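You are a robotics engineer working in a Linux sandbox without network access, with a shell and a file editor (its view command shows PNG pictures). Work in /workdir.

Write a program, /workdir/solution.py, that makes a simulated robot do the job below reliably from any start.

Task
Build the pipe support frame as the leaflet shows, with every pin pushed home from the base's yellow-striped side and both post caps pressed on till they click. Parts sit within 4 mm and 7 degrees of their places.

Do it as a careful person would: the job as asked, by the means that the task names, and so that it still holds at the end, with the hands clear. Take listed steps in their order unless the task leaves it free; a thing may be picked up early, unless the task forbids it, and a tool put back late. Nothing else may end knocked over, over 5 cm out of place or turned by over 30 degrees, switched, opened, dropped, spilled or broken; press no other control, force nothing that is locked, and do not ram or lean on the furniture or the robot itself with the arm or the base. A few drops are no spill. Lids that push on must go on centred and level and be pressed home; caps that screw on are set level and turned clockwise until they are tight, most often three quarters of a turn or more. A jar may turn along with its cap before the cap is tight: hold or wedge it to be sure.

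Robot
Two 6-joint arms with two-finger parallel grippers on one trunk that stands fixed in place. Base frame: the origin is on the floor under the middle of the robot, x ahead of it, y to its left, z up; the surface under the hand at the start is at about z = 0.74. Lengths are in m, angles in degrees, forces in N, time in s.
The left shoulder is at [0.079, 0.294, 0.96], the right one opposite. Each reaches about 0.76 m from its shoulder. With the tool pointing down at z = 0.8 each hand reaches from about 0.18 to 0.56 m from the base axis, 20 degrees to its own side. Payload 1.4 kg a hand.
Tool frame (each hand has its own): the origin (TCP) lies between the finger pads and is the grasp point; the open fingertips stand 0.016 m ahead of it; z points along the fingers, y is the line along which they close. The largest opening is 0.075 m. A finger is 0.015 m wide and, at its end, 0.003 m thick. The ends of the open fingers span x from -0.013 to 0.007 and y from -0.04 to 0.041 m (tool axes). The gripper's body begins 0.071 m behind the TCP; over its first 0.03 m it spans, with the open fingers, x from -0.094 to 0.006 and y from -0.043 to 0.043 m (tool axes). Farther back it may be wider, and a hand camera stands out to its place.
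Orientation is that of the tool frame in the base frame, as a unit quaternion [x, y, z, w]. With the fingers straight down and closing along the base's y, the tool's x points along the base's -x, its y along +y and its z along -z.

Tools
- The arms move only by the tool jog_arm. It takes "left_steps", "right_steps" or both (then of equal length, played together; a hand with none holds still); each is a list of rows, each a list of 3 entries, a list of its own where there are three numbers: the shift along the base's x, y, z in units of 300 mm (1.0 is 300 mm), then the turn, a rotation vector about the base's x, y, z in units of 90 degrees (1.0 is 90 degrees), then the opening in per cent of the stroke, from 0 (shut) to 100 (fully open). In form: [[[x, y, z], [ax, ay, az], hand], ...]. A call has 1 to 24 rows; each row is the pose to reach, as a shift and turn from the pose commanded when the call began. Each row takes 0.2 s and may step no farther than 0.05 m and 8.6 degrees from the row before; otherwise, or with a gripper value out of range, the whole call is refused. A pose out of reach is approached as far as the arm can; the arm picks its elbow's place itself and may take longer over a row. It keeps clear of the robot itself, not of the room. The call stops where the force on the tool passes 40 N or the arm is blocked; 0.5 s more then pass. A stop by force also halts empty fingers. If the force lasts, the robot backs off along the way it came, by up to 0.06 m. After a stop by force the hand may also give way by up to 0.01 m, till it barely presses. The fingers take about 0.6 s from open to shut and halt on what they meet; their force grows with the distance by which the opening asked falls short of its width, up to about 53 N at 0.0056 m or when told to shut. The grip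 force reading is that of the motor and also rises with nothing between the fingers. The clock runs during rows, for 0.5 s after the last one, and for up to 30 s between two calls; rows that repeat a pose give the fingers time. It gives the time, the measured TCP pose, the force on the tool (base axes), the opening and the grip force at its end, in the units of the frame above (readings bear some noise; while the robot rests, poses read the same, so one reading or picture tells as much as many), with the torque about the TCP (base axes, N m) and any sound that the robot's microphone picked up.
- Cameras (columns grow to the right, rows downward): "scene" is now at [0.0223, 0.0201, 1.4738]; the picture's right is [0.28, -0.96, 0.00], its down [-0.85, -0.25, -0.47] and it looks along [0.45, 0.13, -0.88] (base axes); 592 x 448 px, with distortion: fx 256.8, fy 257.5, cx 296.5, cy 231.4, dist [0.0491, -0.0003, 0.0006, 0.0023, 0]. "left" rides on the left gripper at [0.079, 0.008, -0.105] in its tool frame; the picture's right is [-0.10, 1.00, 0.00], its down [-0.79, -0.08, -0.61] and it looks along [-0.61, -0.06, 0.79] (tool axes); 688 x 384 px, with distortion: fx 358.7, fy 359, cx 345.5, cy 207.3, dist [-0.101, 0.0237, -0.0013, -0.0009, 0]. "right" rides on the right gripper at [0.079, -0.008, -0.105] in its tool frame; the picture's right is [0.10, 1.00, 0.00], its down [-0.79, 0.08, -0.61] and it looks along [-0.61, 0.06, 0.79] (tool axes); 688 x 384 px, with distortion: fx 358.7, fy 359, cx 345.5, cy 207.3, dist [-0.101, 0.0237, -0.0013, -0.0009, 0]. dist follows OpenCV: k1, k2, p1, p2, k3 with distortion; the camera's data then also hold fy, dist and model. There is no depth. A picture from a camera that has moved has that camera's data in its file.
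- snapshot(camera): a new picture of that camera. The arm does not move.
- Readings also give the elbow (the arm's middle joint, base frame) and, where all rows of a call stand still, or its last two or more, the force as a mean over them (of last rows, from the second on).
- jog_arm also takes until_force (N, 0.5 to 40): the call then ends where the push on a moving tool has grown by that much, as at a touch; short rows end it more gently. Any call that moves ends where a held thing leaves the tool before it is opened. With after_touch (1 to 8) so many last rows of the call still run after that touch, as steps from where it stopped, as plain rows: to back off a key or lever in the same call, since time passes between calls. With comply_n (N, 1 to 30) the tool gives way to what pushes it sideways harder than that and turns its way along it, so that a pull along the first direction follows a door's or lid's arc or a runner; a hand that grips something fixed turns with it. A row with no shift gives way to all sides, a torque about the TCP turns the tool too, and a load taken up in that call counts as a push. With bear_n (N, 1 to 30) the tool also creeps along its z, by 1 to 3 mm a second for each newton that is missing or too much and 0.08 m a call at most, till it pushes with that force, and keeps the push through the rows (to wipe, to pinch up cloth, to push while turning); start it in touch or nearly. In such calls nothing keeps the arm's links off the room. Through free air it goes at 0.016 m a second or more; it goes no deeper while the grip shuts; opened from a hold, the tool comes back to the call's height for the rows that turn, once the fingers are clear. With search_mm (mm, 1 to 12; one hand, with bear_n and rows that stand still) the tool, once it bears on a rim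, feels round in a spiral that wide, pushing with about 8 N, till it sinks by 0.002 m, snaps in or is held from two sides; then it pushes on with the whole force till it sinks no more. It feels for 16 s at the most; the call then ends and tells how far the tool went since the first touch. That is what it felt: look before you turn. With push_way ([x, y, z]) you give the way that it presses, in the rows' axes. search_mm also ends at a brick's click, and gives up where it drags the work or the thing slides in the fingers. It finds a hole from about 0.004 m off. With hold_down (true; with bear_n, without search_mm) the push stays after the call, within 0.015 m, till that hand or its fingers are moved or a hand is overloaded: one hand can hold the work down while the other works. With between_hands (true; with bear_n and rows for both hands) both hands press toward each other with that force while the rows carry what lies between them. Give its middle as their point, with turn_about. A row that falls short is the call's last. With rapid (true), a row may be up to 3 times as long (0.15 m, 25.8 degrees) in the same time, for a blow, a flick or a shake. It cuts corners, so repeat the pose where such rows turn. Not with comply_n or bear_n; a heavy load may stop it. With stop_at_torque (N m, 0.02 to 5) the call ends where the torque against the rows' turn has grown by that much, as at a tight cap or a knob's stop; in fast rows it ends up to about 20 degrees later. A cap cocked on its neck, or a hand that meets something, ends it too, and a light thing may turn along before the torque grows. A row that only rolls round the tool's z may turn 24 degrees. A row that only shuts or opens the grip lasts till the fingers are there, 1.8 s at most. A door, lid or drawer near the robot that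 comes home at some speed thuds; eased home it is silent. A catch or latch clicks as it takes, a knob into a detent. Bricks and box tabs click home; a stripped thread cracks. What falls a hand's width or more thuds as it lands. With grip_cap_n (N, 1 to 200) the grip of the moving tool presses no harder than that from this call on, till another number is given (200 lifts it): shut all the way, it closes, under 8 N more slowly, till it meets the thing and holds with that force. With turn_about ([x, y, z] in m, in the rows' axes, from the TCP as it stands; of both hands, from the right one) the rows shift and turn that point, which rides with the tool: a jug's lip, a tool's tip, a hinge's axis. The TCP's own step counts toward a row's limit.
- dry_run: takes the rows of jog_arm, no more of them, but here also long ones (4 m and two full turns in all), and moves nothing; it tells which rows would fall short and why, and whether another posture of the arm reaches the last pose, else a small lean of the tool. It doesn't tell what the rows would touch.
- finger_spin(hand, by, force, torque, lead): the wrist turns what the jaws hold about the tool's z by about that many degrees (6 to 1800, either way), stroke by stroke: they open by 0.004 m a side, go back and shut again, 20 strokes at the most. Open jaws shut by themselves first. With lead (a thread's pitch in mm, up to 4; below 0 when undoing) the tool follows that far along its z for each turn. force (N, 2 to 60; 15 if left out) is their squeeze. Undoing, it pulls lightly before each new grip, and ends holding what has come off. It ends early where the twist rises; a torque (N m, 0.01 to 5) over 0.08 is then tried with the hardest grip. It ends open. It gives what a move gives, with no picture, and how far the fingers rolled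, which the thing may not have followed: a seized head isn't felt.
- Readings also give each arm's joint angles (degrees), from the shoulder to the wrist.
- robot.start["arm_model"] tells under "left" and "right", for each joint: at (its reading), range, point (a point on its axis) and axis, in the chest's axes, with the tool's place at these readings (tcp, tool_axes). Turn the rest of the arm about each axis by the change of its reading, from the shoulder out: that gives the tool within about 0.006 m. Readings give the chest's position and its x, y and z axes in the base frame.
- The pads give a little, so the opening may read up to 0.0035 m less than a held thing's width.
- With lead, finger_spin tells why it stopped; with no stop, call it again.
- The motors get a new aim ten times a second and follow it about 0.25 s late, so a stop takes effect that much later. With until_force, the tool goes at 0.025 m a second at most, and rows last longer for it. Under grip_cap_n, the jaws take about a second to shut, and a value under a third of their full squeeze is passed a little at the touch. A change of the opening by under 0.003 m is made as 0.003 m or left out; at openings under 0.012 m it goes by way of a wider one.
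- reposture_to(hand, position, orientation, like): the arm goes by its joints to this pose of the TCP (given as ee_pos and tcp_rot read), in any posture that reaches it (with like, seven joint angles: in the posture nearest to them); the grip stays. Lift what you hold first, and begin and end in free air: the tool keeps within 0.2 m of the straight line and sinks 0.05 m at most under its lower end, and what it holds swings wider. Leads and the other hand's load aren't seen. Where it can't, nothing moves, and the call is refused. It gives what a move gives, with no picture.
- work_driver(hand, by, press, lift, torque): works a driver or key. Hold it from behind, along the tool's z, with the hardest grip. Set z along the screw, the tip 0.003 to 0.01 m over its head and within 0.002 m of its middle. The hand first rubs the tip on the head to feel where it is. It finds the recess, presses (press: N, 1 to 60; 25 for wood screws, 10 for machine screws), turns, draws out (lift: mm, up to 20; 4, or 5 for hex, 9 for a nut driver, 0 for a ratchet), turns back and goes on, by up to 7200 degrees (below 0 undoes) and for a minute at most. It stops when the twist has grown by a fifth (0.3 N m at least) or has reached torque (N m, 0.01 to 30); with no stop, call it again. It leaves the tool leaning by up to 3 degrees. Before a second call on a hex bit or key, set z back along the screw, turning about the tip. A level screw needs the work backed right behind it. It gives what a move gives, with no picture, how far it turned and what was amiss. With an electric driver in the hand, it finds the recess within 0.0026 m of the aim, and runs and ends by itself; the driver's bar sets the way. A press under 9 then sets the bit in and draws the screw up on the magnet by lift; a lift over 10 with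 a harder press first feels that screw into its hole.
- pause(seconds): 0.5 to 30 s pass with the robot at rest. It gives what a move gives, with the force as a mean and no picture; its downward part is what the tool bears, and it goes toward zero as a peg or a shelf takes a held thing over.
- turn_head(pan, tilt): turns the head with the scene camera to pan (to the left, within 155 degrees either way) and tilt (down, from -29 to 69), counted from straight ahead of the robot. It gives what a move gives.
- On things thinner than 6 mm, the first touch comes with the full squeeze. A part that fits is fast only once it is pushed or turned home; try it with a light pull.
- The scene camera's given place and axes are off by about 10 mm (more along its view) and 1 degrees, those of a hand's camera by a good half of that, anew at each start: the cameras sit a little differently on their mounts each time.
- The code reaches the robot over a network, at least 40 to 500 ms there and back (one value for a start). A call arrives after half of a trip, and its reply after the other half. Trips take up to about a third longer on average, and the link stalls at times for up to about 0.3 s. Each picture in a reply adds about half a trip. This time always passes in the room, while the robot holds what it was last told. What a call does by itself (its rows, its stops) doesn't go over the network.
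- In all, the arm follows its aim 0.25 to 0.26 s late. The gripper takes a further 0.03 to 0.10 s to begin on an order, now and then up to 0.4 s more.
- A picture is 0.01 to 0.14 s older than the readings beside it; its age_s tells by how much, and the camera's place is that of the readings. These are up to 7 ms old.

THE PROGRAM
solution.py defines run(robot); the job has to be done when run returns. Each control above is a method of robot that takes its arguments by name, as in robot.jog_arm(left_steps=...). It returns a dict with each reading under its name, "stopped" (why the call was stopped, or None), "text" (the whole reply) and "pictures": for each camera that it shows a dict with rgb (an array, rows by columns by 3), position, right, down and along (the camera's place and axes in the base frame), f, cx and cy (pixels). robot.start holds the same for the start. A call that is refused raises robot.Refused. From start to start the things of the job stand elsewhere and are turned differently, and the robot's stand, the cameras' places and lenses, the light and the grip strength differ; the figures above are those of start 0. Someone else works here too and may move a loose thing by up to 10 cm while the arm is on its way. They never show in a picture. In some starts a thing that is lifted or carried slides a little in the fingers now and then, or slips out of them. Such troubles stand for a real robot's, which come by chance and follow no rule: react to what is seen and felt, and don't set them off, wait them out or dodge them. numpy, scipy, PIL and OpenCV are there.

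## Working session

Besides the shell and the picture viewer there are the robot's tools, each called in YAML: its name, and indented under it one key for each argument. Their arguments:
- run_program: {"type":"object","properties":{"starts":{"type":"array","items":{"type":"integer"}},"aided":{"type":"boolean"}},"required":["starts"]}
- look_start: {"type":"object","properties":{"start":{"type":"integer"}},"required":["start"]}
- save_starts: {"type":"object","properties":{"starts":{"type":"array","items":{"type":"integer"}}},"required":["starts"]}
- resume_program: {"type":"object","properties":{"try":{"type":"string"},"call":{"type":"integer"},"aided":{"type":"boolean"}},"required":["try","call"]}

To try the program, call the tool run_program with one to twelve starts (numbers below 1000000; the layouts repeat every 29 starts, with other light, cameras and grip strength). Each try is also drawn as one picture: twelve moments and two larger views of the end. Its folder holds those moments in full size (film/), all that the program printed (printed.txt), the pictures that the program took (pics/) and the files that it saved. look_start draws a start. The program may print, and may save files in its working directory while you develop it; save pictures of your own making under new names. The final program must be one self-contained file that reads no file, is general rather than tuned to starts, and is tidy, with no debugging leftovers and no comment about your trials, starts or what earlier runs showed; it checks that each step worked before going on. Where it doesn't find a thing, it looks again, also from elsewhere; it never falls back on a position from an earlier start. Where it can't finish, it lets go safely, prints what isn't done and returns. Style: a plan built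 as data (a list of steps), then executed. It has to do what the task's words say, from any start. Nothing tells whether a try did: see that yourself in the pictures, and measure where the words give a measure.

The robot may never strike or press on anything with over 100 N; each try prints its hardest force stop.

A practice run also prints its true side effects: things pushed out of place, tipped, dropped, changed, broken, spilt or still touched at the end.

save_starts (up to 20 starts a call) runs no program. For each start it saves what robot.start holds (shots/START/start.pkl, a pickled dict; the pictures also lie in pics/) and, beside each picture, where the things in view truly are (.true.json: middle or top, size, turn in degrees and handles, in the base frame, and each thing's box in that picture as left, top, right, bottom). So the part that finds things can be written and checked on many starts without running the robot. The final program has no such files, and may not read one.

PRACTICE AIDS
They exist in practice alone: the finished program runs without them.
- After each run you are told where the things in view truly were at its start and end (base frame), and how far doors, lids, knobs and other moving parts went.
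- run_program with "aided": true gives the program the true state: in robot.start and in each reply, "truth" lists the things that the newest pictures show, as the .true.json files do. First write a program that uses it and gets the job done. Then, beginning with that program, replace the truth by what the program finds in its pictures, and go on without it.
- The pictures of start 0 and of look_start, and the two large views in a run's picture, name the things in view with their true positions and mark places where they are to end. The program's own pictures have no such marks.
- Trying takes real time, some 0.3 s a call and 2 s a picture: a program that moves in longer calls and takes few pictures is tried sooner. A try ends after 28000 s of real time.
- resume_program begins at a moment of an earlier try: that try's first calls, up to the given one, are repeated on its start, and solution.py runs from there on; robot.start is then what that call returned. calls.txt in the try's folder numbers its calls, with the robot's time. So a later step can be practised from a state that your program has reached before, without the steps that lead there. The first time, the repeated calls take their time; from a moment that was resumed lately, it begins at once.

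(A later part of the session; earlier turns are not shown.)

```bash
cd /workdir && ls src tools && wc -l src/* && cat tools/dv tools/build.sh
```

```text
src:
10_geom.py
20_shape.py
25_parts.py
27_robot.py
30_fit.py
40_belief.py
45_space.py
50_arm.py
55_bench.py
60_grips.py
62_find.py
65_survey.py
70_handle.py
75_base.py
78_build.py
85_plan.py

tools:
aided.py
build.sh
cal1.py
cal2.py
cal3.py
crop.py
dev.py
dims.py
dims2.py
dims3.py
dims4.py
dry.py
dv
ed.py
explib.py
fing.py
flip.py
jl.py
kin.py
lay.py
lg.py
lint.py
mc.py
mk.sh
mont.py
n
old_70_build.txt
py
res.py
rl.py
rp.py
scn.py
show.py
sim.py
stiff.py
sv.py
svlog.py
svonly.py
svrep.py
t1.py
t2.py
t3.py
t4.py
tail.py
top.py
   115 src/10_geom.py
   134 src/20_shape.py
   176 src/25_parts.py
   116 src/27_robot.py
   183 src/30_fit.py
    74 src/40_belief.py
    91 src/45_space.py
   286 src/50_arm.py
   251 src/55_bench.py
   173 src/60_grips.py
   207 src/62_find.py
   277 src/65_survey.py
   295 src/70_handle.py
   166 src/75_base.py
   369 src/78_build.py
    46 src/85_plan.py
  2959 total
#!/bin/bash
cd /workdir; tools/build.sh tools/tail.py tools/svlog.py tools/svrep.py "$@"; tools/py -c "compile(open('solution.py').read(),'s','exec')"
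#!/bin/bash
cat /workdir/src/[0-9]*.py "$@" > /workdir/solution.py
```

```bash
cd /workdir && tools/dv && wc solution.py
```

```text
  3127  18741 160630 solution.py
```

run_program:
  starts: [348,349,350,351,352,353,354,355,356,357,358,359]
  aided: false

```text
start 348: the program ran to its end; ended at 1565 s after 1087 calls; force stops 0; side effects: none; picture: runs/038_start348/film.png
truly, at the start (base frame, m): frame base middle [0.395, 0.111, 0.768], turned -85.0 degrees; frame post middle [0.61, 0.325, 0.835], turned -10.0 degrees; frame pin middle [0.338, 0.432, 0.763], turned -90.0 degrees; frame pin middle [0.338, 0.38, 0.763], turned -90.0 degrees; frame pin middle [0.338, 0.328, 0.763], turned -90.0 degrees; frame crossbar middle [0.22, 0.391, 0.755], turned -92.0 degrees; pipe cradle middle [0.5, 0.008, 0.755], turned -98.0 degrees; frame post middle [0.277, 0.049, 0.835], turned -22.0 degrees; frame pin middle [0.338, -0.168, 0.763], turned -90.0 degrees; frame pin middle [0.338, -0.22, 0.763], turned -90.0 degrees; frame pin middle [0.338, -0.272, 0.763], turned -90.0 degrees; frame crossbar middle [0.192, -0.169, 0.755], turned -87.0 degrees; pipe cradle middle [0.494, -0.285, 0.755], turned 135.0 degrees; post cap middle [0.512, 0.415, 0.751], turned 144.0 degrees; post cap middle [0.291, -0.072, 0.751], turned 92.0 degrees; leaflet middle [0.689, 0.051, 0.873], turned -99.0 degrees
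truly, at the end (base frame, m): frame base middle [0.436, 0.111, 0.768], turned -98.0 degrees; frame post middle [0.45, 0.209, 0.847], turned -8.0 degrees; frame pin middle [0.442, 0.211, 0.886], turned -98.0 degrees; frame pin middle [0.442, 0.21, 0.816], turned -98.0 degrees; frame pin middle [0.437, 0.211, 0.781], turned -98.0 degrees; frame crossbar middle [0.436, 0.11, 0.836], turned -98.0 degrees; pipe cradle middle [0.437, 0.11, 0.854], turned 82.0 degrees; frame post middle [0.423, 0.012, 0.847], turned 82.0 degrees; frame pin middle [0.414, 0.013, 0.886], turned -100.0 degrees; frame pin middle [0.415, 0.012, 0.816], turned -98.0 degrees; frame pin middle [0.41, 0.013, 0.782], turned -89.0 degrees; frame crossbar middle [0.436, 0.111, 0.906], turned -98.0 degrees; pipe cradle middle [0.437, 0.11, 0.924], turned -98.0 degrees; post cap middle [0.449, 0.209, 0.945], turned -98.0 degrees; post cap middle [0.423, 0.012, 0.945], turned 172.0 degrees; lock bolt middle [0.262, 0.644, 0.772], turned -90.0 degrees
[1087] The frame is built.
cpu 244 calls 1087

start 349: the program ran to its end; ended at 1287 s after 941 calls; force stops 0; side effects: none; picture: runs/038_start349/film.png
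truly, at the start (base frame, m): frame base middle [0.417, -0.109, 0.768], turned -158.0 degrees; frame post middle [0.427, 0.079, 0.835], turned 35.0 degrees; frame pin middle [0.388, 0.282, 0.763], turned -90.0 degrees; frame pin middle [0.388, 0.23, 0.763], turned -90.0 degrees; frame pin middle [0.388, 0.178, 0.763], turned -90.0 degrees; frame crossbar middle [0.282, 0.24, 0.755], turned -98.0 degrees; pipe cradle middle [0.539, 0.371, 0.755], turned -119.0 degrees; frame post middle [0.614, -0.356, 0.835], turned 147.0 degrees; frame pin middle [0.388, -0.318, 0.763], turned -90.0 degrees; frame pin middle [0.388, -0.37, 0.763], turned -90.0 degrees; frame pin middle [0.388, -0.422, 0.763], turned -90.0 degrees; frame crossbar middle [0.272, -0.376, 0.755], turned -90.0 degrees; pipe cradle middle [0.538, -0.418, 0.755], turned 120.0 degrees; post cap middle [0.332, 0.037, 0.751], turned 132.0 degrees; post cap middle [0.61, -0.42, 0.751], turned 115.0 degrees
truly, at the end (base frame, m): frame base middle [0.439, -0.101, 0.768], turned -85.0 degrees; frame post middle [0.43, -0.001, 0.847], turned 5.0 degrees; frame pin middle [0.423, -0.002, 0.886], turned -85.0 degrees; frame pin middle [0.418, -0.003, 0.782], turned -86.0 degrees; frame pin middle [0.422, -0.002, 0.816], turned -86.0 degrees; frame crossbar middle [0.439, -0.101, 0.906], turned -85.0 degrees; pipe cradle middle [0.441, -0.101, 0.924], turned 95.0 degrees; frame post middle [0.448, -0.201, 0.847], turned -175.0 degrees; frame pin middle [0.44, -0.201, 0.886], turned -85.0 degrees; frame pin middle [0.44, -0.201, 0.816], turned -85.0 degrees; frame pin middle [0.435, -0.201, 0.781], turned -83.0 degrees; frame crossbar middle [0.439, -0.101, 0.836], turned 95.0 degrees; pipe cradle middle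 [0.44, -0.101, 0.854], turned 95.0 degrees; post cap middle [0.43, -0.001, 0.945], turned -175.0 degrees; post cap middle [0.448, -0.2, 0.945], turned 95.0 degrees; lock bolt middle [0.312, 0.494, 0.772], turned -90.0 degrees
[941] The frame is built.
cpu 145 calls 941

start 350: the program ran to its end; ended at 1479 s after 1066 calls; force stops 0; side effects: none; picture: runs/038_start350/film.png
truly, at the start (base frame, m): frame base middle [0.401, -0.056, 0.768], turned -172.0 degrees; frame post middle [0.261, 0.175, 0.835], turned 101.0 degrees; frame pin middle [0.388, 0.282, 0.763], turned -90.0 degrees; frame pin middle [0.388, 0.23, 0.763], turned -90.0 degrees; frame pin middle [0.388, 0.178, 0.763], turned -90.0 degrees; frame crossbar middle [0.428, 0.083, 0.755], turned -167.0 degrees; pipe cradle middle [0.497, 0.425, 0.755], turned -54.0 degrees; frame post middle [0.485, -0.458, 0.835], turned 26.0 degrees; frame pin middle [0.388, -0.318, 0.763], turned -90.0 degrees; frame pin middle [0.388, -0.37, 0.763], turned -90.0 degrees; frame pin middle [0.388, -0.422, 0.763], turned -90.0 degrees; frame crossbar middle [0.275, -0.385, 0.755], turned -103.0 degrees; pipe cradle middle [0.684, -0.269, 0.755], turned 26.0 degrees; post cap middle [0.58, 0.269, 0.751], turned -116.0 degrees; post cap middle [0.396, -0.206, 0.751], turned 180.0 degrees; lock bolt middle [0.312, 0.494, 0.772], turned -90.0 degrees
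truly, at the end (base frame, m): frame base middle [0.452, -0.108, 0.768], turned -84.0 degrees; frame post middle [0.442, -0.008, 0.847], turned -174.0 degrees; frame pin middle [0.455, -0.208, 0.886], turned -85.0 degrees; frame pin middle [0.435, -0.008, 0.886], turned -86.0 degrees; frame pin middle [0.455, -0.207, 0.816], turned -85.0 degrees; frame crossbar middle [0.452, -0.107, 0.906], turned -84.0 degrees; pipe cradle middle [0.453, -0.108, 0.854], turned -85.0 degrees; frame post middle [0.462, -0.207, 0.847], turned 96.0 degrees; frame pin middle [0.43, -0.009, 0.782], turned -84.0 degrees; frame pin middle [0.435, -0.008, 0.816], turned -85.0 degrees; frame pin middle [0.45, -0.209, 0.782], turned -76.0 degrees; frame crossbar middle [0.452, -0.108, 0.836], turned 96.0 degrees; pipe cradle middle [0.453, -0.107, 0.924], turned 95.0 degrees; post cap middle [0.462, -0.207, 0.945], turned -84.0 degrees; post cap middle [0.442, -0.008, 0.945], turned 96.0 degrees; lock bolt middle [0.312, 0.494, 0.772], turned -90.0 degrees
[926] cap on the right post: a cap isn't where it was
[1066] The frame is built.
cpu 172 calls 1066

start 351: the program ran to its end; ended at 1536 s after 1114 calls; force stops 0; side effects: none; picture: runs/038_start351/film.png
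truly, at the start (base frame, m): frame base middle [0.396, -0.061, 0.768], turned -177.0 degrees; frame post middle [0.406, 0.112, 0.835], turned -54.0 degrees; frame pin middle [0.338, 0.282, 0.763], turned -90.0 degrees; frame pin middle [0.338, 0.23, 0.763], turned -90.0 degrees; frame pin middle [0.338, 0.178, 0.763], turned -90.0 degrees; frame crossbar middle [0.213, 0.237, 0.755], turned -104.0 degrees; pipe cradle middle [0.56, 0.385, 0.755], turned 43.0 degrees; frame post middle [0.497, -0.392, 0.835], turned -138.0 degrees; frame pin middle [0.338, -0.318, 0.763], turned -90.0 degrees; frame pin middle [0.338, -0.37, 0.763], turned -90.0 degrees; frame pin middle [0.338, -0.422, 0.763], turned -90.0 degrees; frame crossbar middle [0.212, -0.317, 0.755], turned -90.0 degrees; pipe cradle middle [0.632, -0.382, 0.755], turned 155.0 degrees; post cap middle [0.599, 0.209, 0.751], turned 120.0 degrees; post cap middle [0.514, -0.163, 0.751], turned 118.0 degrees; leaflet middle [0.674, -0.085, 0.873], turned -95.0 degrees
truly, at the end (base frame, m): frame base middle [0.449, -0.099, 0.768], turned -83.0 degrees; frame post middle [0.437, 0.0, 0.847], turned 7.0 degrees; frame pin middle [0.429, -0.001, 0.886], turned -83.0 degrees; frame pin middle [0.429, -0.001, 0.816], turned -83.0 degrees; frame pin middle [0.424, -0.001, 0.782], turned -92.0 degrees; frame crossbar middle [0.449, -0.099, 0.836], turned -83.0 degrees; pipe cradle middle [0.45, -0.099, 0.854], turned -83.0 degrees; frame post middle [0.462, -0.198, 0.847], turned -83.0 degrees; frame pin middle [0.455, -0.199, 0.816], turned -85.0 degrees; frame pin middle [0.449, -0.2, 0.781], turned -81.0 degrees; frame pin middle [0.454, -0.199, 0.886], turned -85.0 degrees; frame crossbar middle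 [0.449, -0.099, 0.906], turned -83.0 degrees; pipe cradle middle [0.45, -0.098, 0.924], turned -83.0 degrees; post cap middle [0.437, 0.0, 0.945], turned 97.0 degrees; post cap middle [0.462, -0.198, 0.945], turned 7.0 degrees; lock bolt middle [0.262, 0.494, 0.772], turned -90.0 degrees
[1114] The frame is built.
cpu 152 calls 1114

start 352: the program ran to its end; ended at 1375 s after 955 calls; force stops 0; side effects: none; picture: runs/038_start352/film.png
truly, at the start (base frame, m): frame base middle [0.453, 0.024, 0.768], turned -125.0 degrees; frame post middle [0.426, 0.203, 0.835], turned 171.0 degrees; frame pin middle [0.388, 0.382, 0.763], turned -90.0 degrees; frame pin middle [0.388, 0.33, 0.763], turned -90.0 degrees; frame pin middle [0.388, 0.278, 0.763], turned -90.0 degrees; frame crossbar middle [0.257, 0.221, 0.755], turned -85.0 degrees; pipe cradle middle [0.586, 0.355, 0.755], turned -30.0 degrees; frame post middle [0.472, -0.158, 0.835], turned 65.0 degrees; frame pin middle [0.388, -0.218, 0.763], turned -90.0 degrees; frame pin middle [0.388, -0.27, 0.763], turned -90.0 degrees; frame pin middle [0.388, -0.322, 0.763], turned -90.0 degrees; frame crossbar middle [0.251, -0.204, 0.755], turned -97.0 degrees; pipe cradle middle [0.469, -0.4, 0.755], turned -113.0 degrees; post cap middle [0.508, 0.359, 0.751], turned -25.0 degrees; post cap middle [0.308, -0.374, 0.751], turned -152.0 degrees; leaflet middle [0.703, 0.069, 0.873], turned -88.0 degrees
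truly, at the end (base frame, m): frame base middle [0.457, 0.061, 0.768], turned -97.0 degrees; frame post middle [0.469, 0.16, 0.847], turned -97.0 degrees; frame pin middle [0.461, 0.161, 0.816], turned -98.0 degrees; frame pin middle [0.438, -0.039, 0.816], turned -96.0 degrees; frame pin middle [0.456, 0.162, 0.782], turned -105.0 degrees; frame crossbar middle [0.457, 0.06, 0.836], turned -97.0 degrees; pipe cradle middle [0.458, 0.06, 0.854], turned -97.0 degrees; frame post middle [0.445, -0.039, 0.847], turned 83.0 degrees; frame pin middle [0.433, -0.037, 0.782], turned -95.0 degrees; frame pin middle [0.461, 0.161, 0.886], turned -97.0 degrees; frame pin middle [0.438, -0.039, 0.886], turned -95.0 degrees; frame crossbar middle [0.457, 0.061, 0.906], turned -97.0 degrees; pipe cradle middle [0.459, 0.061, 0.924], turned -97.0 degrees; post cap middle [0.469, 0.16, 0.945], turned -97.0 degrees; post cap middle [0.445, -0.039, 0.945], turned -97.0 degrees; lock bolt middle [0.312, 0.594, 0.772], turned -90.0 degrees
[955] The frame is built.
cpu 174 calls 955

start 353: the program ran to its end; ended at 2723 s after 1572 calls; force stops 0; side effects: none; picture: runs/038_start353/film.png
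truly, at the start (base frame, m): frame base middle [0.371, 0.042, 0.768], turned -88.0 degrees; frame post middle [0.253, -0.049, 0.835], turned 22.0 degrees; frame pin middle [0.338, 0.382, 0.763], turned -90.0 degrees; frame pin middle [0.338, 0.33, 0.763], turned -90.0 degrees; frame pin middle [0.338, 0.278, 0.763], turned -90.0 degrees; frame crossbar middle [0.212, 0.308, 0.755], turned -82.0 degrees; pipe cradle middle [0.484, 0.444, 0.755], turned -131.0 degrees; frame post middle [0.51, -0.057, 0.835], turned -84.0 degrees; frame pin middle [0.338, -0.218, 0.763], turned -90.0 degrees; frame pin middle [0.338, -0.27, 0.763], turned -90.0 degrees; frame pin middle [0.338, -0.322, 0.763], turned -90.0 degrees; frame crossbar middle [0.215, -0.23, 0.755], turned -84.0 degrees; pipe cradle middle [0.605, -0.357, 0.755], turned -59.0 degrees; post cap middle [0.576, 0.376, 0.751], turned 32.0 degrees; post cap middle [0.438, -0.297, 0.751], turned 160.0 degrees; leaflet middle [0.69, 0.105, 0.873], turned -96.0 degrees
truly, at the end (base frame, m): frame base middle [0.435, 0.063, 0.768], turned -98.0 degrees; frame post middle [0.448, 0.162, 0.847], turned -98.0 degrees; frame pin middle [0.414, -0.035, 0.886], turned -96.0 degrees; frame pin middle [0.44, 0.164, 0.886], turned -98.0 degrees; frame pin middle [0.441, 0.163, 0.816], turned -98.0 degrees; frame crossbar middle [0.435, 0.063, 0.836], turned 82.0 degrees; pipe cradle middle [0.436, 0.063, 0.854], turned -98.0 degrees; frame post middle [0.422, -0.036, 0.847], turned -98.0 degrees; frame pin middle [0.436, 0.164, 0.782], turned -89.0 degrees; frame pin middle [0.409, -0.035, 0.782], turned -89.0 degrees; frame pin middle [0.415, -0.035, 0.816], turned -97.0 degrees; frame crossbar middle [0.436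, 0.064, 0.906], turned -98.0 degrees; pipe cradle middle [0.436, 0.064, 0.924], turned 82.0 degrees; post cap middle [0.448, 0.162, 0.945], turned -8.0 degrees; post cap middle [0.422, -0.036, 0.945], turned 172.0 degrees; lock bolt middle [0.328, 0.594, 0.772], turned -90.0 degrees
[585] lower crossbar: stopped in row 5 (right hand): the held thing left the
[735] lower crossbar: stopped in row 15 (left hand): the held thing left the
[745] lower crossbar: a bar isn't where it was
[924] lower crossbar: no bar can be taken
[1071] lower crossbar: stopped in row 7 (left hand): the held thing left the 
[1572] The frame is built.
cpu 319 calls 1572

start 354: the program ran to its end; ended at 1264 s after 943 calls; force stops 0; side effects: none; picture: runs/038_start354/film.png
truly, at the start (base frame, m): frame base middle [0.434, -0.081, 0.768], turned -99.0 degrees; frame post middle [0.547, 0.02, 0.835], turned 37.0 degrees; frame pin middle [0.388, 0.282, 0.763], turned -90.0 degrees; frame pin middle [0.388, 0.23, 0.763], turned -90.0 degrees; frame pin middle [0.388, 0.178, 0.763], turned -90.0 degrees; frame crossbar middle [0.248, 0.097, 0.755], turned -99.0 degrees; pipe cradle middle [0.544, 0.276, 0.755], turned 2.0 degrees; frame post middle [0.554, -0.188, 0.835], turned 140.0 degrees; frame pin middle [0.388, -0.318, 0.763], turned -90.0 degrees; frame pin middle [0.388, -0.37, 0.763], turned -90.0 degrees; frame pin middle [0.388, -0.422, 0.763], turned -90.0 degrees; frame crossbar middle [0.264, -0.356, 0.755], turned -74.0 degrees; pipe cradle middle [0.443, -0.494, 0.755], turned 2.0 degrees; post cap middle [0.607, 0.155, 0.751], turned 178.0 degrees; post cap middle [0.607, -0.359, 0.751], turned -89.0 degrees; leaflet middle [0.754,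 -0.051, 0.873], turned -92.0 degrees
truly, at the end (base frame, m): frame base middle [0.441, -0.099, 0.768], turned -80.0 degrees; frame post middle [0.424, 0.0, 0.847], turned 100.0 degrees; frame pin middle [0.417, -0.002, 0.886], turned -79.0 degrees; frame pin middle [0.451, -0.199, 0.886], turned -80.0 degrees; frame pin middle [0.417, -0.002, 0.816], turned -80.0 degrees; frame crossbar middle [0.441, -0.098, 0.906], turned -80.0 degrees; pipe cradle middle [0.443, -0.099, 0.924], turned -80.0 degrees; frame post middle [0.458, -0.198, 0.847], turned 100.0 degrees; frame pin middle [0.451, -0.199, 0.816], turned -80.0 degrees; frame pin middle [0.445, -0.199, 0.782], turned -80.0 degrees; frame pin middle [0.412, -0.003, 0.782], turned -78.0 degrees; frame crossbar middle [0.442, -0.099, 0.836], turned -80.0 degrees; pipe cradle middle [0.442, -0.099, 0.854], turned 100.0 degrees; post cap middle [0.424, 0.0, 0.945], turned 100.0 degrees; post cap middle [0.458, -0.198, 0.945], turned -80.0 degrees; lock bolt middle [0.312, 0.494, 0.772], turned -90.0 degrees
[943] The frame is built.
cpu 140 calls 943

start 355: the program ran to its end; ended at 1138 s after 768 calls; force stops 0; side effects: none; picture: runs/038_start355/film.png
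truly, at the start (base frame, m): frame base middle [0.504, 0.014, 0.768], turned 134.0 degrees; frame post middle [0.519, 0.473, 0.835], turned 145.0 degrees; frame pin middle [0.438, 0.332, 0.763], turned -90.0 degrees; frame pin middle [0.438, 0.28, 0.763], turned -90.0 degrees; frame pin middle [0.438, 0.228, 0.763], turned -90.0 degrees; frame crossbar middle [0.286, 0.287, 0.755], turned -92.0 degrees; pipe cradle middle [0.62, 0.375, 0.755], turned 131.0 degrees; frame post middle [0.577, -0.342, 0.835], turned 106.0 degrees; frame pin middle [0.438, -0.268, 0.763], turned -90.0 degrees; frame pin middle [0.438, -0.32, 0.763], turned -90.0 degrees; frame pin middle [0.438, -0.372, 0.763], turned -90.0 degrees; frame crossbar middle [0.405, -0.177, 0.755], turned 179.0 degrees; pipe cradle middle [0.537, -0.431, 0.755], turned 56.0 degrees; post cap middle [0.407, 0.429, 0.751], turned 152.0 degrees; post cap middle [0.594, -0.177, 0.751], turned -49.0 degrees
truly, at the end (base frame, m): frame base middle [0.447, -0.045, 0.768], turned -86.0 degrees; frame post middle [0.439, 0.055, 0.847], turned 94.0 degrees; frame pin middle [0.427, 0.053, 0.782], turned -87.0 degrees; frame pin middle [0.432, 0.054, 0.886], turned -86.0 degrees; frame pin middle [0.432, 0.054, 0.816], turned -85.0 degrees; frame crossbar middle [0.447, -0.045, 0.906], turned -86.0 degrees; pipe cradle middle [0.638, 0.095, 0.76], turned 22.0 degrees; frame post middle [0.455, -0.145, 0.847], turned 95.0 degrees; frame pin middle [0.442, -0.145, 0.782], turned -84.0 degrees; frame pin middle [0.446, -0.145, 0.816], turned -86.0 degrees; frame pin middle [0.447, -0.145, 0.886], turned -85.0 degrees; frame crossbar middle [0.447, -0.045, 0.836], turned 94.0 degrees; pipe cradle middle [0.448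, -0.045, 0.854], turned 94.0 degrees; post cap middle [0.407, 0.429, 0.751], turned 152.0 degrees; post cap middle [0.594, -0.177, 0.751], turned -49.0 degrees; lock bolt middle [0.362, 0.544, 0.772], turned -90.0 degrees
[746] cradle on the upper crossbar: stopped in row 5 (left hand): the held t
[754] cradle on the upper crossbar: no cradle can be taken
[768] Not done: cradle on the upper crossbar; cap on the left post; fit the
cpu 116 calls 768

start 356: the program ran to its end; ended at 1724 s after 989 calls; force stops 0; side effects: none; picture: runs/038_start356/film.png
truly, at the start (base frame, m): frame base middle [0.357, -0.011, 0.768], turned -107.0 degrees; frame post middle [0.629, 0.226, 0.835], turned -159.0 degrees; frame pin middle [0.338, 0.332, 0.763], turned -90.0 degrees; frame pin middle [0.338, 0.28, 0.763], turned -90.0 degrees; frame pin middle [0.338, 0.228, 0.763], turned -90.0 degrees; frame crossbar middle [0.22, 0.295, 0.755], turned -79.0 degrees; pipe cradle middle [0.426, 0.465, 0.755], turned -161.0 degrees; frame post middle [0.582, -0.376, 0.835], turned 105.0 degrees; frame pin middle [0.338, -0.268, 0.763], turned -90.0 degrees; frame pin middle [0.338, -0.32, 0.763], turned -90.0 degrees; frame pin middle [0.338, -0.372, 0.763], turned -90.0 degrees; frame crossbar middle [0.218, -0.312, 0.755], turned -79.0 degrees; pipe cradle middle [0.481, -0.419, 0.755], turned -145.0 degrees; post cap middle [0.317, 0.396, 0.751], turned -83.0 degrees; post cap middle [0.46, -0.336, 0.751], turned 93.0 degrees; leaflet middle [0.633, -0.121, 0.873], turned -89.0 degrees
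truly, at the end (base frame, m): frame base middle [0.439, -0.051, 0.768], turned -83.0 degrees; frame post middle [0.427, 0.048, 0.847], turned -173.0 degrees; frame pin middle [0.42, 0.047, 0.816], turned -83.0 degrees; frame pin middle [0.415, 0.047, 0.782], turned -92.0 degrees; frame pin middle [0.42, 0.047, 0.886], turned -82.0 degrees; frame crossbar middle [0.44, -0.051, 0.906], turned 97.0 degrees; pipe cradle middle [0.44, -0.052, 0.924], turned 97.0 degrees; frame post middle [0.452, -0.15, 0.847], turned 97.0 degrees; frame pin middle [0.443, -0.151, 0.816], turned -84.0 degrees; frame pin middle [0.439, -0.152, 0.782], turned -82.0 degrees; frame pin middle [0.444, -0.151, 0.886], turned -82.0 degrees; frame crossbar middle [0.44, -0.052, 0.836], turned 97.0 degrees; pipe cradle middle [0.441, -0.051, 0.854], turned -83.0 degrees; post cap middle [0.427, 0.048, 0.945], turned 97.0 degrees; post cap middle [0.452, -0.15, 0.945], turned 97.0 degrees; lock bolt middle [0.262, 0.544, 0.772], turned -90.0 degrees
[712] upper crossbar: a bar isn't where it was
[989] The frame is built.
cpu 164 calls 989

start 357: the program ran to its end; ended at 2123 s after 1510 calls; force stops 0; side effects: none; picture: runs/038_start357/film.png
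truly, at the start (base frame, m): frame base middle [0.349, 0.084, 0.768], turned -15.0 degrees; frame post middle [0.432, 0.416, 0.835], turned -177.0 degrees; frame pin middle [0.338, 0.382, 0.763], turned -90.0 degrees; frame pin middle [0.338, 0.33, 0.763], turned -90.0 degrees; frame pin middle [0.338, 0.278, 0.763], turned -90.0 degrees; frame crossbar middle [0.234, 0.312, 0.755], turned -90.0 degrees; pipe cradle middle [0.492, 0.427, 0.755], turned -114.0 degrees; frame post middle [0.643, -0.368, 0.835], turned 165.0 degrees; frame pin middle [0.338, -0.218, 0.763], turned -90.0 degrees; frame pin middle [0.338, -0.27, 0.763], turned -90.0 degrees; frame pin middle [0.338, -0.322, 0.763], turned -90.0 degrees; frame crossbar middle [0.212, -0.254, 0.755], turned -84.0 degrees; pipe cradle middle [0.451, -0.297, 0.755], turned 18.0 degrees; post cap middle [0.541, 0.246, 0.751], turned 113.0 degrees; post cap middle [0.31, -0.065, 0.751], turned -167.0 degrees; leaflet middle [0.643, -0.01, 0.873], turned -87.0 degrees
truly, at the end (base frame, m): frame base middle [0.447, 0.065, 0.768], turned -98.0 degrees; frame post middle [0.461, 0.164, 0.847], turned 82.0 degrees; frame pin middle [0.455, 0.166, 0.886], turned -99.0 degrees; frame pin middle [0.425, -0.033, 0.886], turned -96.0 degrees; frame pin middle [0.454, 0.165, 0.816], turned -100.0 degrees; frame crossbar middle [0.447, 0.065, 0.836], turned -98.0 degrees; pipe cradle middle [0.448, 0.064, 0.854], turned -98.0 degrees; frame post middle [0.432, -0.034, 0.847], turned 172.0 degrees; frame pin middle [0.419, -0.032, 0.781], turned -90.0 degrees; frame pin middle [0.449, 0.166, 0.782], turned -99.0 degrees; frame pin middle [0.425, -0.033, 0.816], turned -99.0 degrees; frame crossbar middle [0.447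, 0.065, 0.906], turned 82.0 degrees; pipe cradle middle [0.449, 0.065, 0.924], turned 82.0 degrees; post cap middle [0.432, -0.034, 0.945], turned 172.0 degrees; post cap middle [0.461, 0.164, 0.945], turned 172.0 degrees; lock bolt middle [0.262, 0.594, 0.772], turned -90.0 degrees
[1384] cap on the right post: a cap isn't where it was
[1510] The frame is built.
cpu 189 calls 1510

start 358: the program ran to its end; ended at 1471 s after 1010 calls; force stops 0; side effects: none; picture: runs/038_start358/film.png
truly, at the start (base frame, m): frame base middle [0.389, -0.067, 0.768], turned 31.0 degrees; frame post middle [0.634, 0.18, 0.799], turned -11.0 degrees; frame pin middle [0.388, 0.282, 0.763], turned -90.0 degrees; frame pin middle [0.388, 0.23, 0.763], turned -90.0 degrees; frame pin middle [0.388, 0.178, 0.763], turned -90.0 degrees; frame crossbar middle [0.277, 0.231, 0.755], turned -94.0 degrees; pipe cradle middle [0.586, 0.326, 0.755], turned 13.0 degrees; frame post middle [0.363, -0.248, 0.835], turned -86.0 degrees; frame pin middle [0.388, -0.318, 0.763], turned -90.0 degrees; frame pin middle [0.388, -0.37, 0.763], turned -90.0 degrees; frame pin middle [0.388, -0.422, 0.763], turned -90.0 degrees; frame crossbar middle [0.237, -0.378, 0.755], turned -87.0 degrees; pipe cradle middle [0.351, -0.482, 0.755], turned -135.0 degrees; post cap middle [0.588, 0.42, 0.751], turned -31.0 degrees; post cap middle [0.625, -0.465, 0.751], turned -134.0 degrees; lock bolt middle [0.312, 0.494, 0.772], turned -90.0 degrees
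truly, at the end (base frame, m): frame base middle [0.453, -0.091, 0.768], turned -81.0 degrees; frame post middle [0.468, -0.19, 0.847], turned -81.0 degrees; frame pin middle [0.43, 0.006, 0.886], turned -80.0 degrees; frame pin middle [0.43, 0.006, 0.816], turned -80.0 degrees; frame pin middle [0.425, 0.005, 0.782], turned -81.0 degrees; frame crossbar middle [0.452, -0.092, 0.906], turned -81.0 degrees; pipe cradle middle [0.453, -0.093, 0.924], turned -80.0 degrees; frame post middle [0.437, 0.007, 0.847], turned -171.0 degrees; frame pin middle [0.456, -0.192, 0.781], turned -78.0 degrees; frame pin middle [0.461, -0.191, 0.816], turned -80.0 degrees; frame pin middle [0.461, -0.192, 0.886], turned -81.0 degrees; frame crossbar middle [0.453, -0.092, 0.836], turned 99.0 degrees; pipe cradle middle [0.453, -0.092, 0.854], turned -81.0 degrees; post cap middle [0.437, 0.007, 0.945], turned -81.0 degrees; post cap middle [0.468, -0.19, 0.945], turned -81.0 degrees; lock bolt middle [0.312, 0.494, 0.772], turned -90.0 degrees
[521] lower crossbar: stopped in row 5 (right hand): the held thing left the
[1010] The frame is built.
cpu 156 calls 1010

start 359: the program ran to its end; ended at 1423 s after 966 calls; force stops 0; side effects: none; picture: runs/038_start359/film.png
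truly, at the start (base frame, m): frame base middle [0.514, 0.089, 0.768], turned 88.0 degrees; frame post middle [0.65, 0.326, 0.835], turned 115.0 degrees; frame pin middle [0.388, 0.382, 0.763], turned -90.0 degrees; frame pin middle [0.388, 0.33, 0.763], turned -90.0 degrees; frame pin middle [0.388, 0.278, 0.763], turned -90.0 degrees; frame crossbar middle [0.288, 0.311, 0.755], turned -91.0 degrees; pipe cradle middle [0.526, 0.358, 0.755], turned 103.0 degrees; frame post middle [0.489, -0.094, 0.835], turned 81.0 degrees; frame pin middle [0.388, -0.218, 0.763], turned -90.0 degrees; frame pin middle [0.388, -0.27, 0.763], turned -90.0 degrees; frame pin middle [0.388, -0.322, 0.763], turned -90.0 degrees; frame crossbar middle [0.286, -0.176, 0.755], turned -100.0 degrees; pipe cradle middle [0.676, -0.333, 0.755], turned 97.0 degrees; post cap middle [0.315, 0.489, 0.751], turned 106.0 degrees; post cap middle [0.427, -0.126, 0.751], turned 171.0 degrees; lock bolt middle [0.312, 0.594, 0.772], turned -90.0 degrees
truly, at the end (base frame, m): frame base middle [0.45, 0.063, 0.768], turned -98.0 degrees; frame post middle [0.464, 0.162, 0.847], turned 82.0 degrees; frame pin middle [0.422, -0.034, 0.781], turned -101.0 degrees; frame pin middle [0.452, 0.164, 0.782], turned -100.0 degrees; frame pin middle [0.456, 0.163, 0.816], turned -98.0 degrees; frame crossbar middle [0.45, 0.064, 0.836], turned -98.0 degrees; pipe cradle middle [0.451, 0.064, 0.854], turned 81.0 degrees; frame post middle [0.435, -0.035, 0.847], turned 171.0 degrees; frame pin middle [0.428, -0.034, 0.886], turned -98.0 degrees; frame pin middle [0.428, -0.035, 0.816], turned -98.0 degrees; frame pin middle [0.457, 0.163, 0.886], turned -97.0 degrees; frame crossbar middle [0.45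, 0.063, 0.906], turned -98.0 degrees; pipe cradle middle [0.451, 0.063, 0.924], turned -99.0 degrees; post cap middle [0.464, 0.162, 0.945], turned -98.0 degrees; post cap middle [0.435, -0.035, 0.945], turned 171.0 degrees; lock bolt middle [0.312, 0.594, 0.772], turned -90.0 degrees
[966] The frame is built.
cpu 150 calls 966
```

```bash
cd /workdir; cat runs/038_start355/printed.txt | cut -c1-300; tools/n 038_start355 735 770 all | cut -c1-220 | head -90
```

```text
[746] cradle on the upper crossbar: stopped in row 5 (left hand): the held t
[754] cradle on the upper crossbar: no cradle can be taken
[768] Not done: cradle on the upper crossbar; cap on the left post; fit the
cpu 116 calls 768
[736]    fit 736 left cradle  n150 sup 0.77 sur 11.2 fr 0.2 [-0.8 -1.7  1.4 -0.1  0.1  0.2]
[740]   pinch left 38.5
[743]    fit 743 left cradle held n128 sup 0.75 sur 0.7 fr 1.0 [-0.7  0.   0.3  0.  -0.2 -0.2]
[743] travel left [0.45, -0.049, 0.956]
[745] !! ['heard: thud, thud', 'stopped in row 5 (left hand): the held thing left the tool; the commanded pose is now the measured one']
[746] PRINT fit the cradle on the upper crossbar: stopped in row 5 (left hand): the held thing left the tool; the commanded pose is now the measured one
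[746] travel left [0.16, 0.5, 1.0]
[750]   search 750 cradle new FOUND c0 [0.664, 0.092, 0.74] y30 t0 n215 sup 0.69 sur 4 col 0.90 sh 1.00 ok | [0.656, 0.084, 0.74] y45 t0 n215 sup 0.68 sur 8 col 0.94 sh 1
[750] peer_at cradle [0.661, 0.089, 0.74]
[751] travel left [0.586, 0.186, 0.83]
[754]    fit 754 left rack  n30 sup 0.74 sur 1.9 fr 0.0 [-2.   0.2  0.3 -0.   0.1 -0.1]
[754]    fit 754 left pin  n83 sup 0.69 sur 20.2 fr 0.0 [ 2.7 -1.7 -1.1  0.   1.1  1. ]
[754]    fit 754 left pin  n92 sup 0.56 sur 3.0 fr 0.0 [ 0.4  0.3 -0.8  0.  -0.4 -0.8]
[754]    fit 754 left pin  n29 sup 0.85 sur 0.5 fr 0.0 [-0.3  0.1 -0.3  0.  -0.  -0.1]
[754]    fit 754 left pin  n19 sup 0.79 sur 0.7 fr 0.3 [ 0.6 -0.2 -0.1 -0.   0.1 -0.3]
[754]    fit 754 left pin  n22 sup 0.59 sur 2.7 fr 0.0 [-0.6 -0.5 -0.7 -0.   0.2 -0.1]
[754]    fit 754 left pin  n26 sup 0.68 sur 4.5 fr 0.0 [ 0.6 -0.4 -1.1 -0.   0.1 -0. ]
[754]    fit 754 left base  n207 sup 0.71 sur 13.0 fr 0.0 [ 0.3  0.8  0.9  0.1 -0.1  0.2]
[754]    fit 754 left bar  n96 sup 0.84 sur 9.2 fr 0.0 [-0.1 -0.1  1.3  0.1  0.   0.1]
[754]    fit 754 left bar  n100 sup 0.63 sur 4.2 fr 0.0 [-0.3  0.1  0.9 -0.1  0.1  0.2]
[754]    fit 754 left post  n94 sup 0.86 sur 6.4 fr 0.0 [-0.5  0.4  0.8  0.2 -0.1 -0.1]
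[754]    fit 754 left holder  n84 sup 0.59 sur 10.6 fr 0.5 [ 2.3 -0.2 -0.5 -0.   0.  -0.1]
[754]    fit 754 left holder  n96 sup 0.68 sur 4.8 fr 0.0 [-1.1 -0.5  0.6 -0.   0.  -0. ]
[754]    fit 754 left cradle  n91 sup 0.89 sur 3.2 fr 0.0 [-0.3 -0.6  1.2  0.3  0.2  0.4]
[754]    fit 754 left cap  n165 sup 0.73 sur 3.2 fr 0.0 [ 0.  -0.3  0.7 -0.  -0.   0. ]
[754]   search 754 cradle old FOUND c1 [0.641, 0.093, 0.76] y30 t90 n135 sup 0.57 sur 1 col 1.00 sh 1.00 ok | [0.64, 0.107, 0.762] y90 t90 n130 sup 0.58 sur 17 col 1.00 s
[754] mount ======== cradle on the upper crossbar
[754] drag_out cradle
[754]   drag_out -> False [0.64, 0.095, 0.76]
[754] PRINT fit the cradle on the upper crossbar: no cradle can be taken
[754] travel left [0.16, 0.5, 1.0]
[758] mount ======== cradle on the upper crossbar
[758] drag_out cradle
[758]   drag_out -> False [0.64, 0.095, 0.76]
[758] PRINT fit the cradle on the upper crossbar: no cradle can be taken
[760] mount ======== cradle on the upper crossbar
[760] drag_out cradle
[760]   drag_out -> False [0.64, 0.095, 0.76]
[760] PRINT fit the cradle on the upper crossbar: no cradle can be taken
[762] mount ======== cradle on the upper crossbar
[762] drag_out cradle
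[762]   drag_out -> False [0.64, 0.095, 0.76]
[762] PRINT fit the cradle on the upper crossbar: no cradle can be taken
[764] mount ======== cradle on the upper crossbar
[764] drag_out cradle
[764]   drag_out -> False [0.64, 0.095, 0.76]
[764] PRINT fit the cradle on the upper crossbar: no cradle can be taken
[766] mount ======== cradle on the upper crossbar
[766] drag_out cradle
[766]   drag_out -> False [0.64, 0.095, 0.76]
[766] PRINT fit the cradle on the upper crossbar: no cradle can be taken
[768] mount ======== cradle on the upper crossbar
[768] drag_out cradle
[768]   drag_out -> False [0.64, 0.095, 0.76]
[768] PRINT fit the cradle on the upper crossbar: no cradle can be taken
[768] PRINT Not done: fit the cradle on the upper crossbar; fit the cap on the left post; fit the cap on the right post; check the pin at 30 mm in the left post; check th
```

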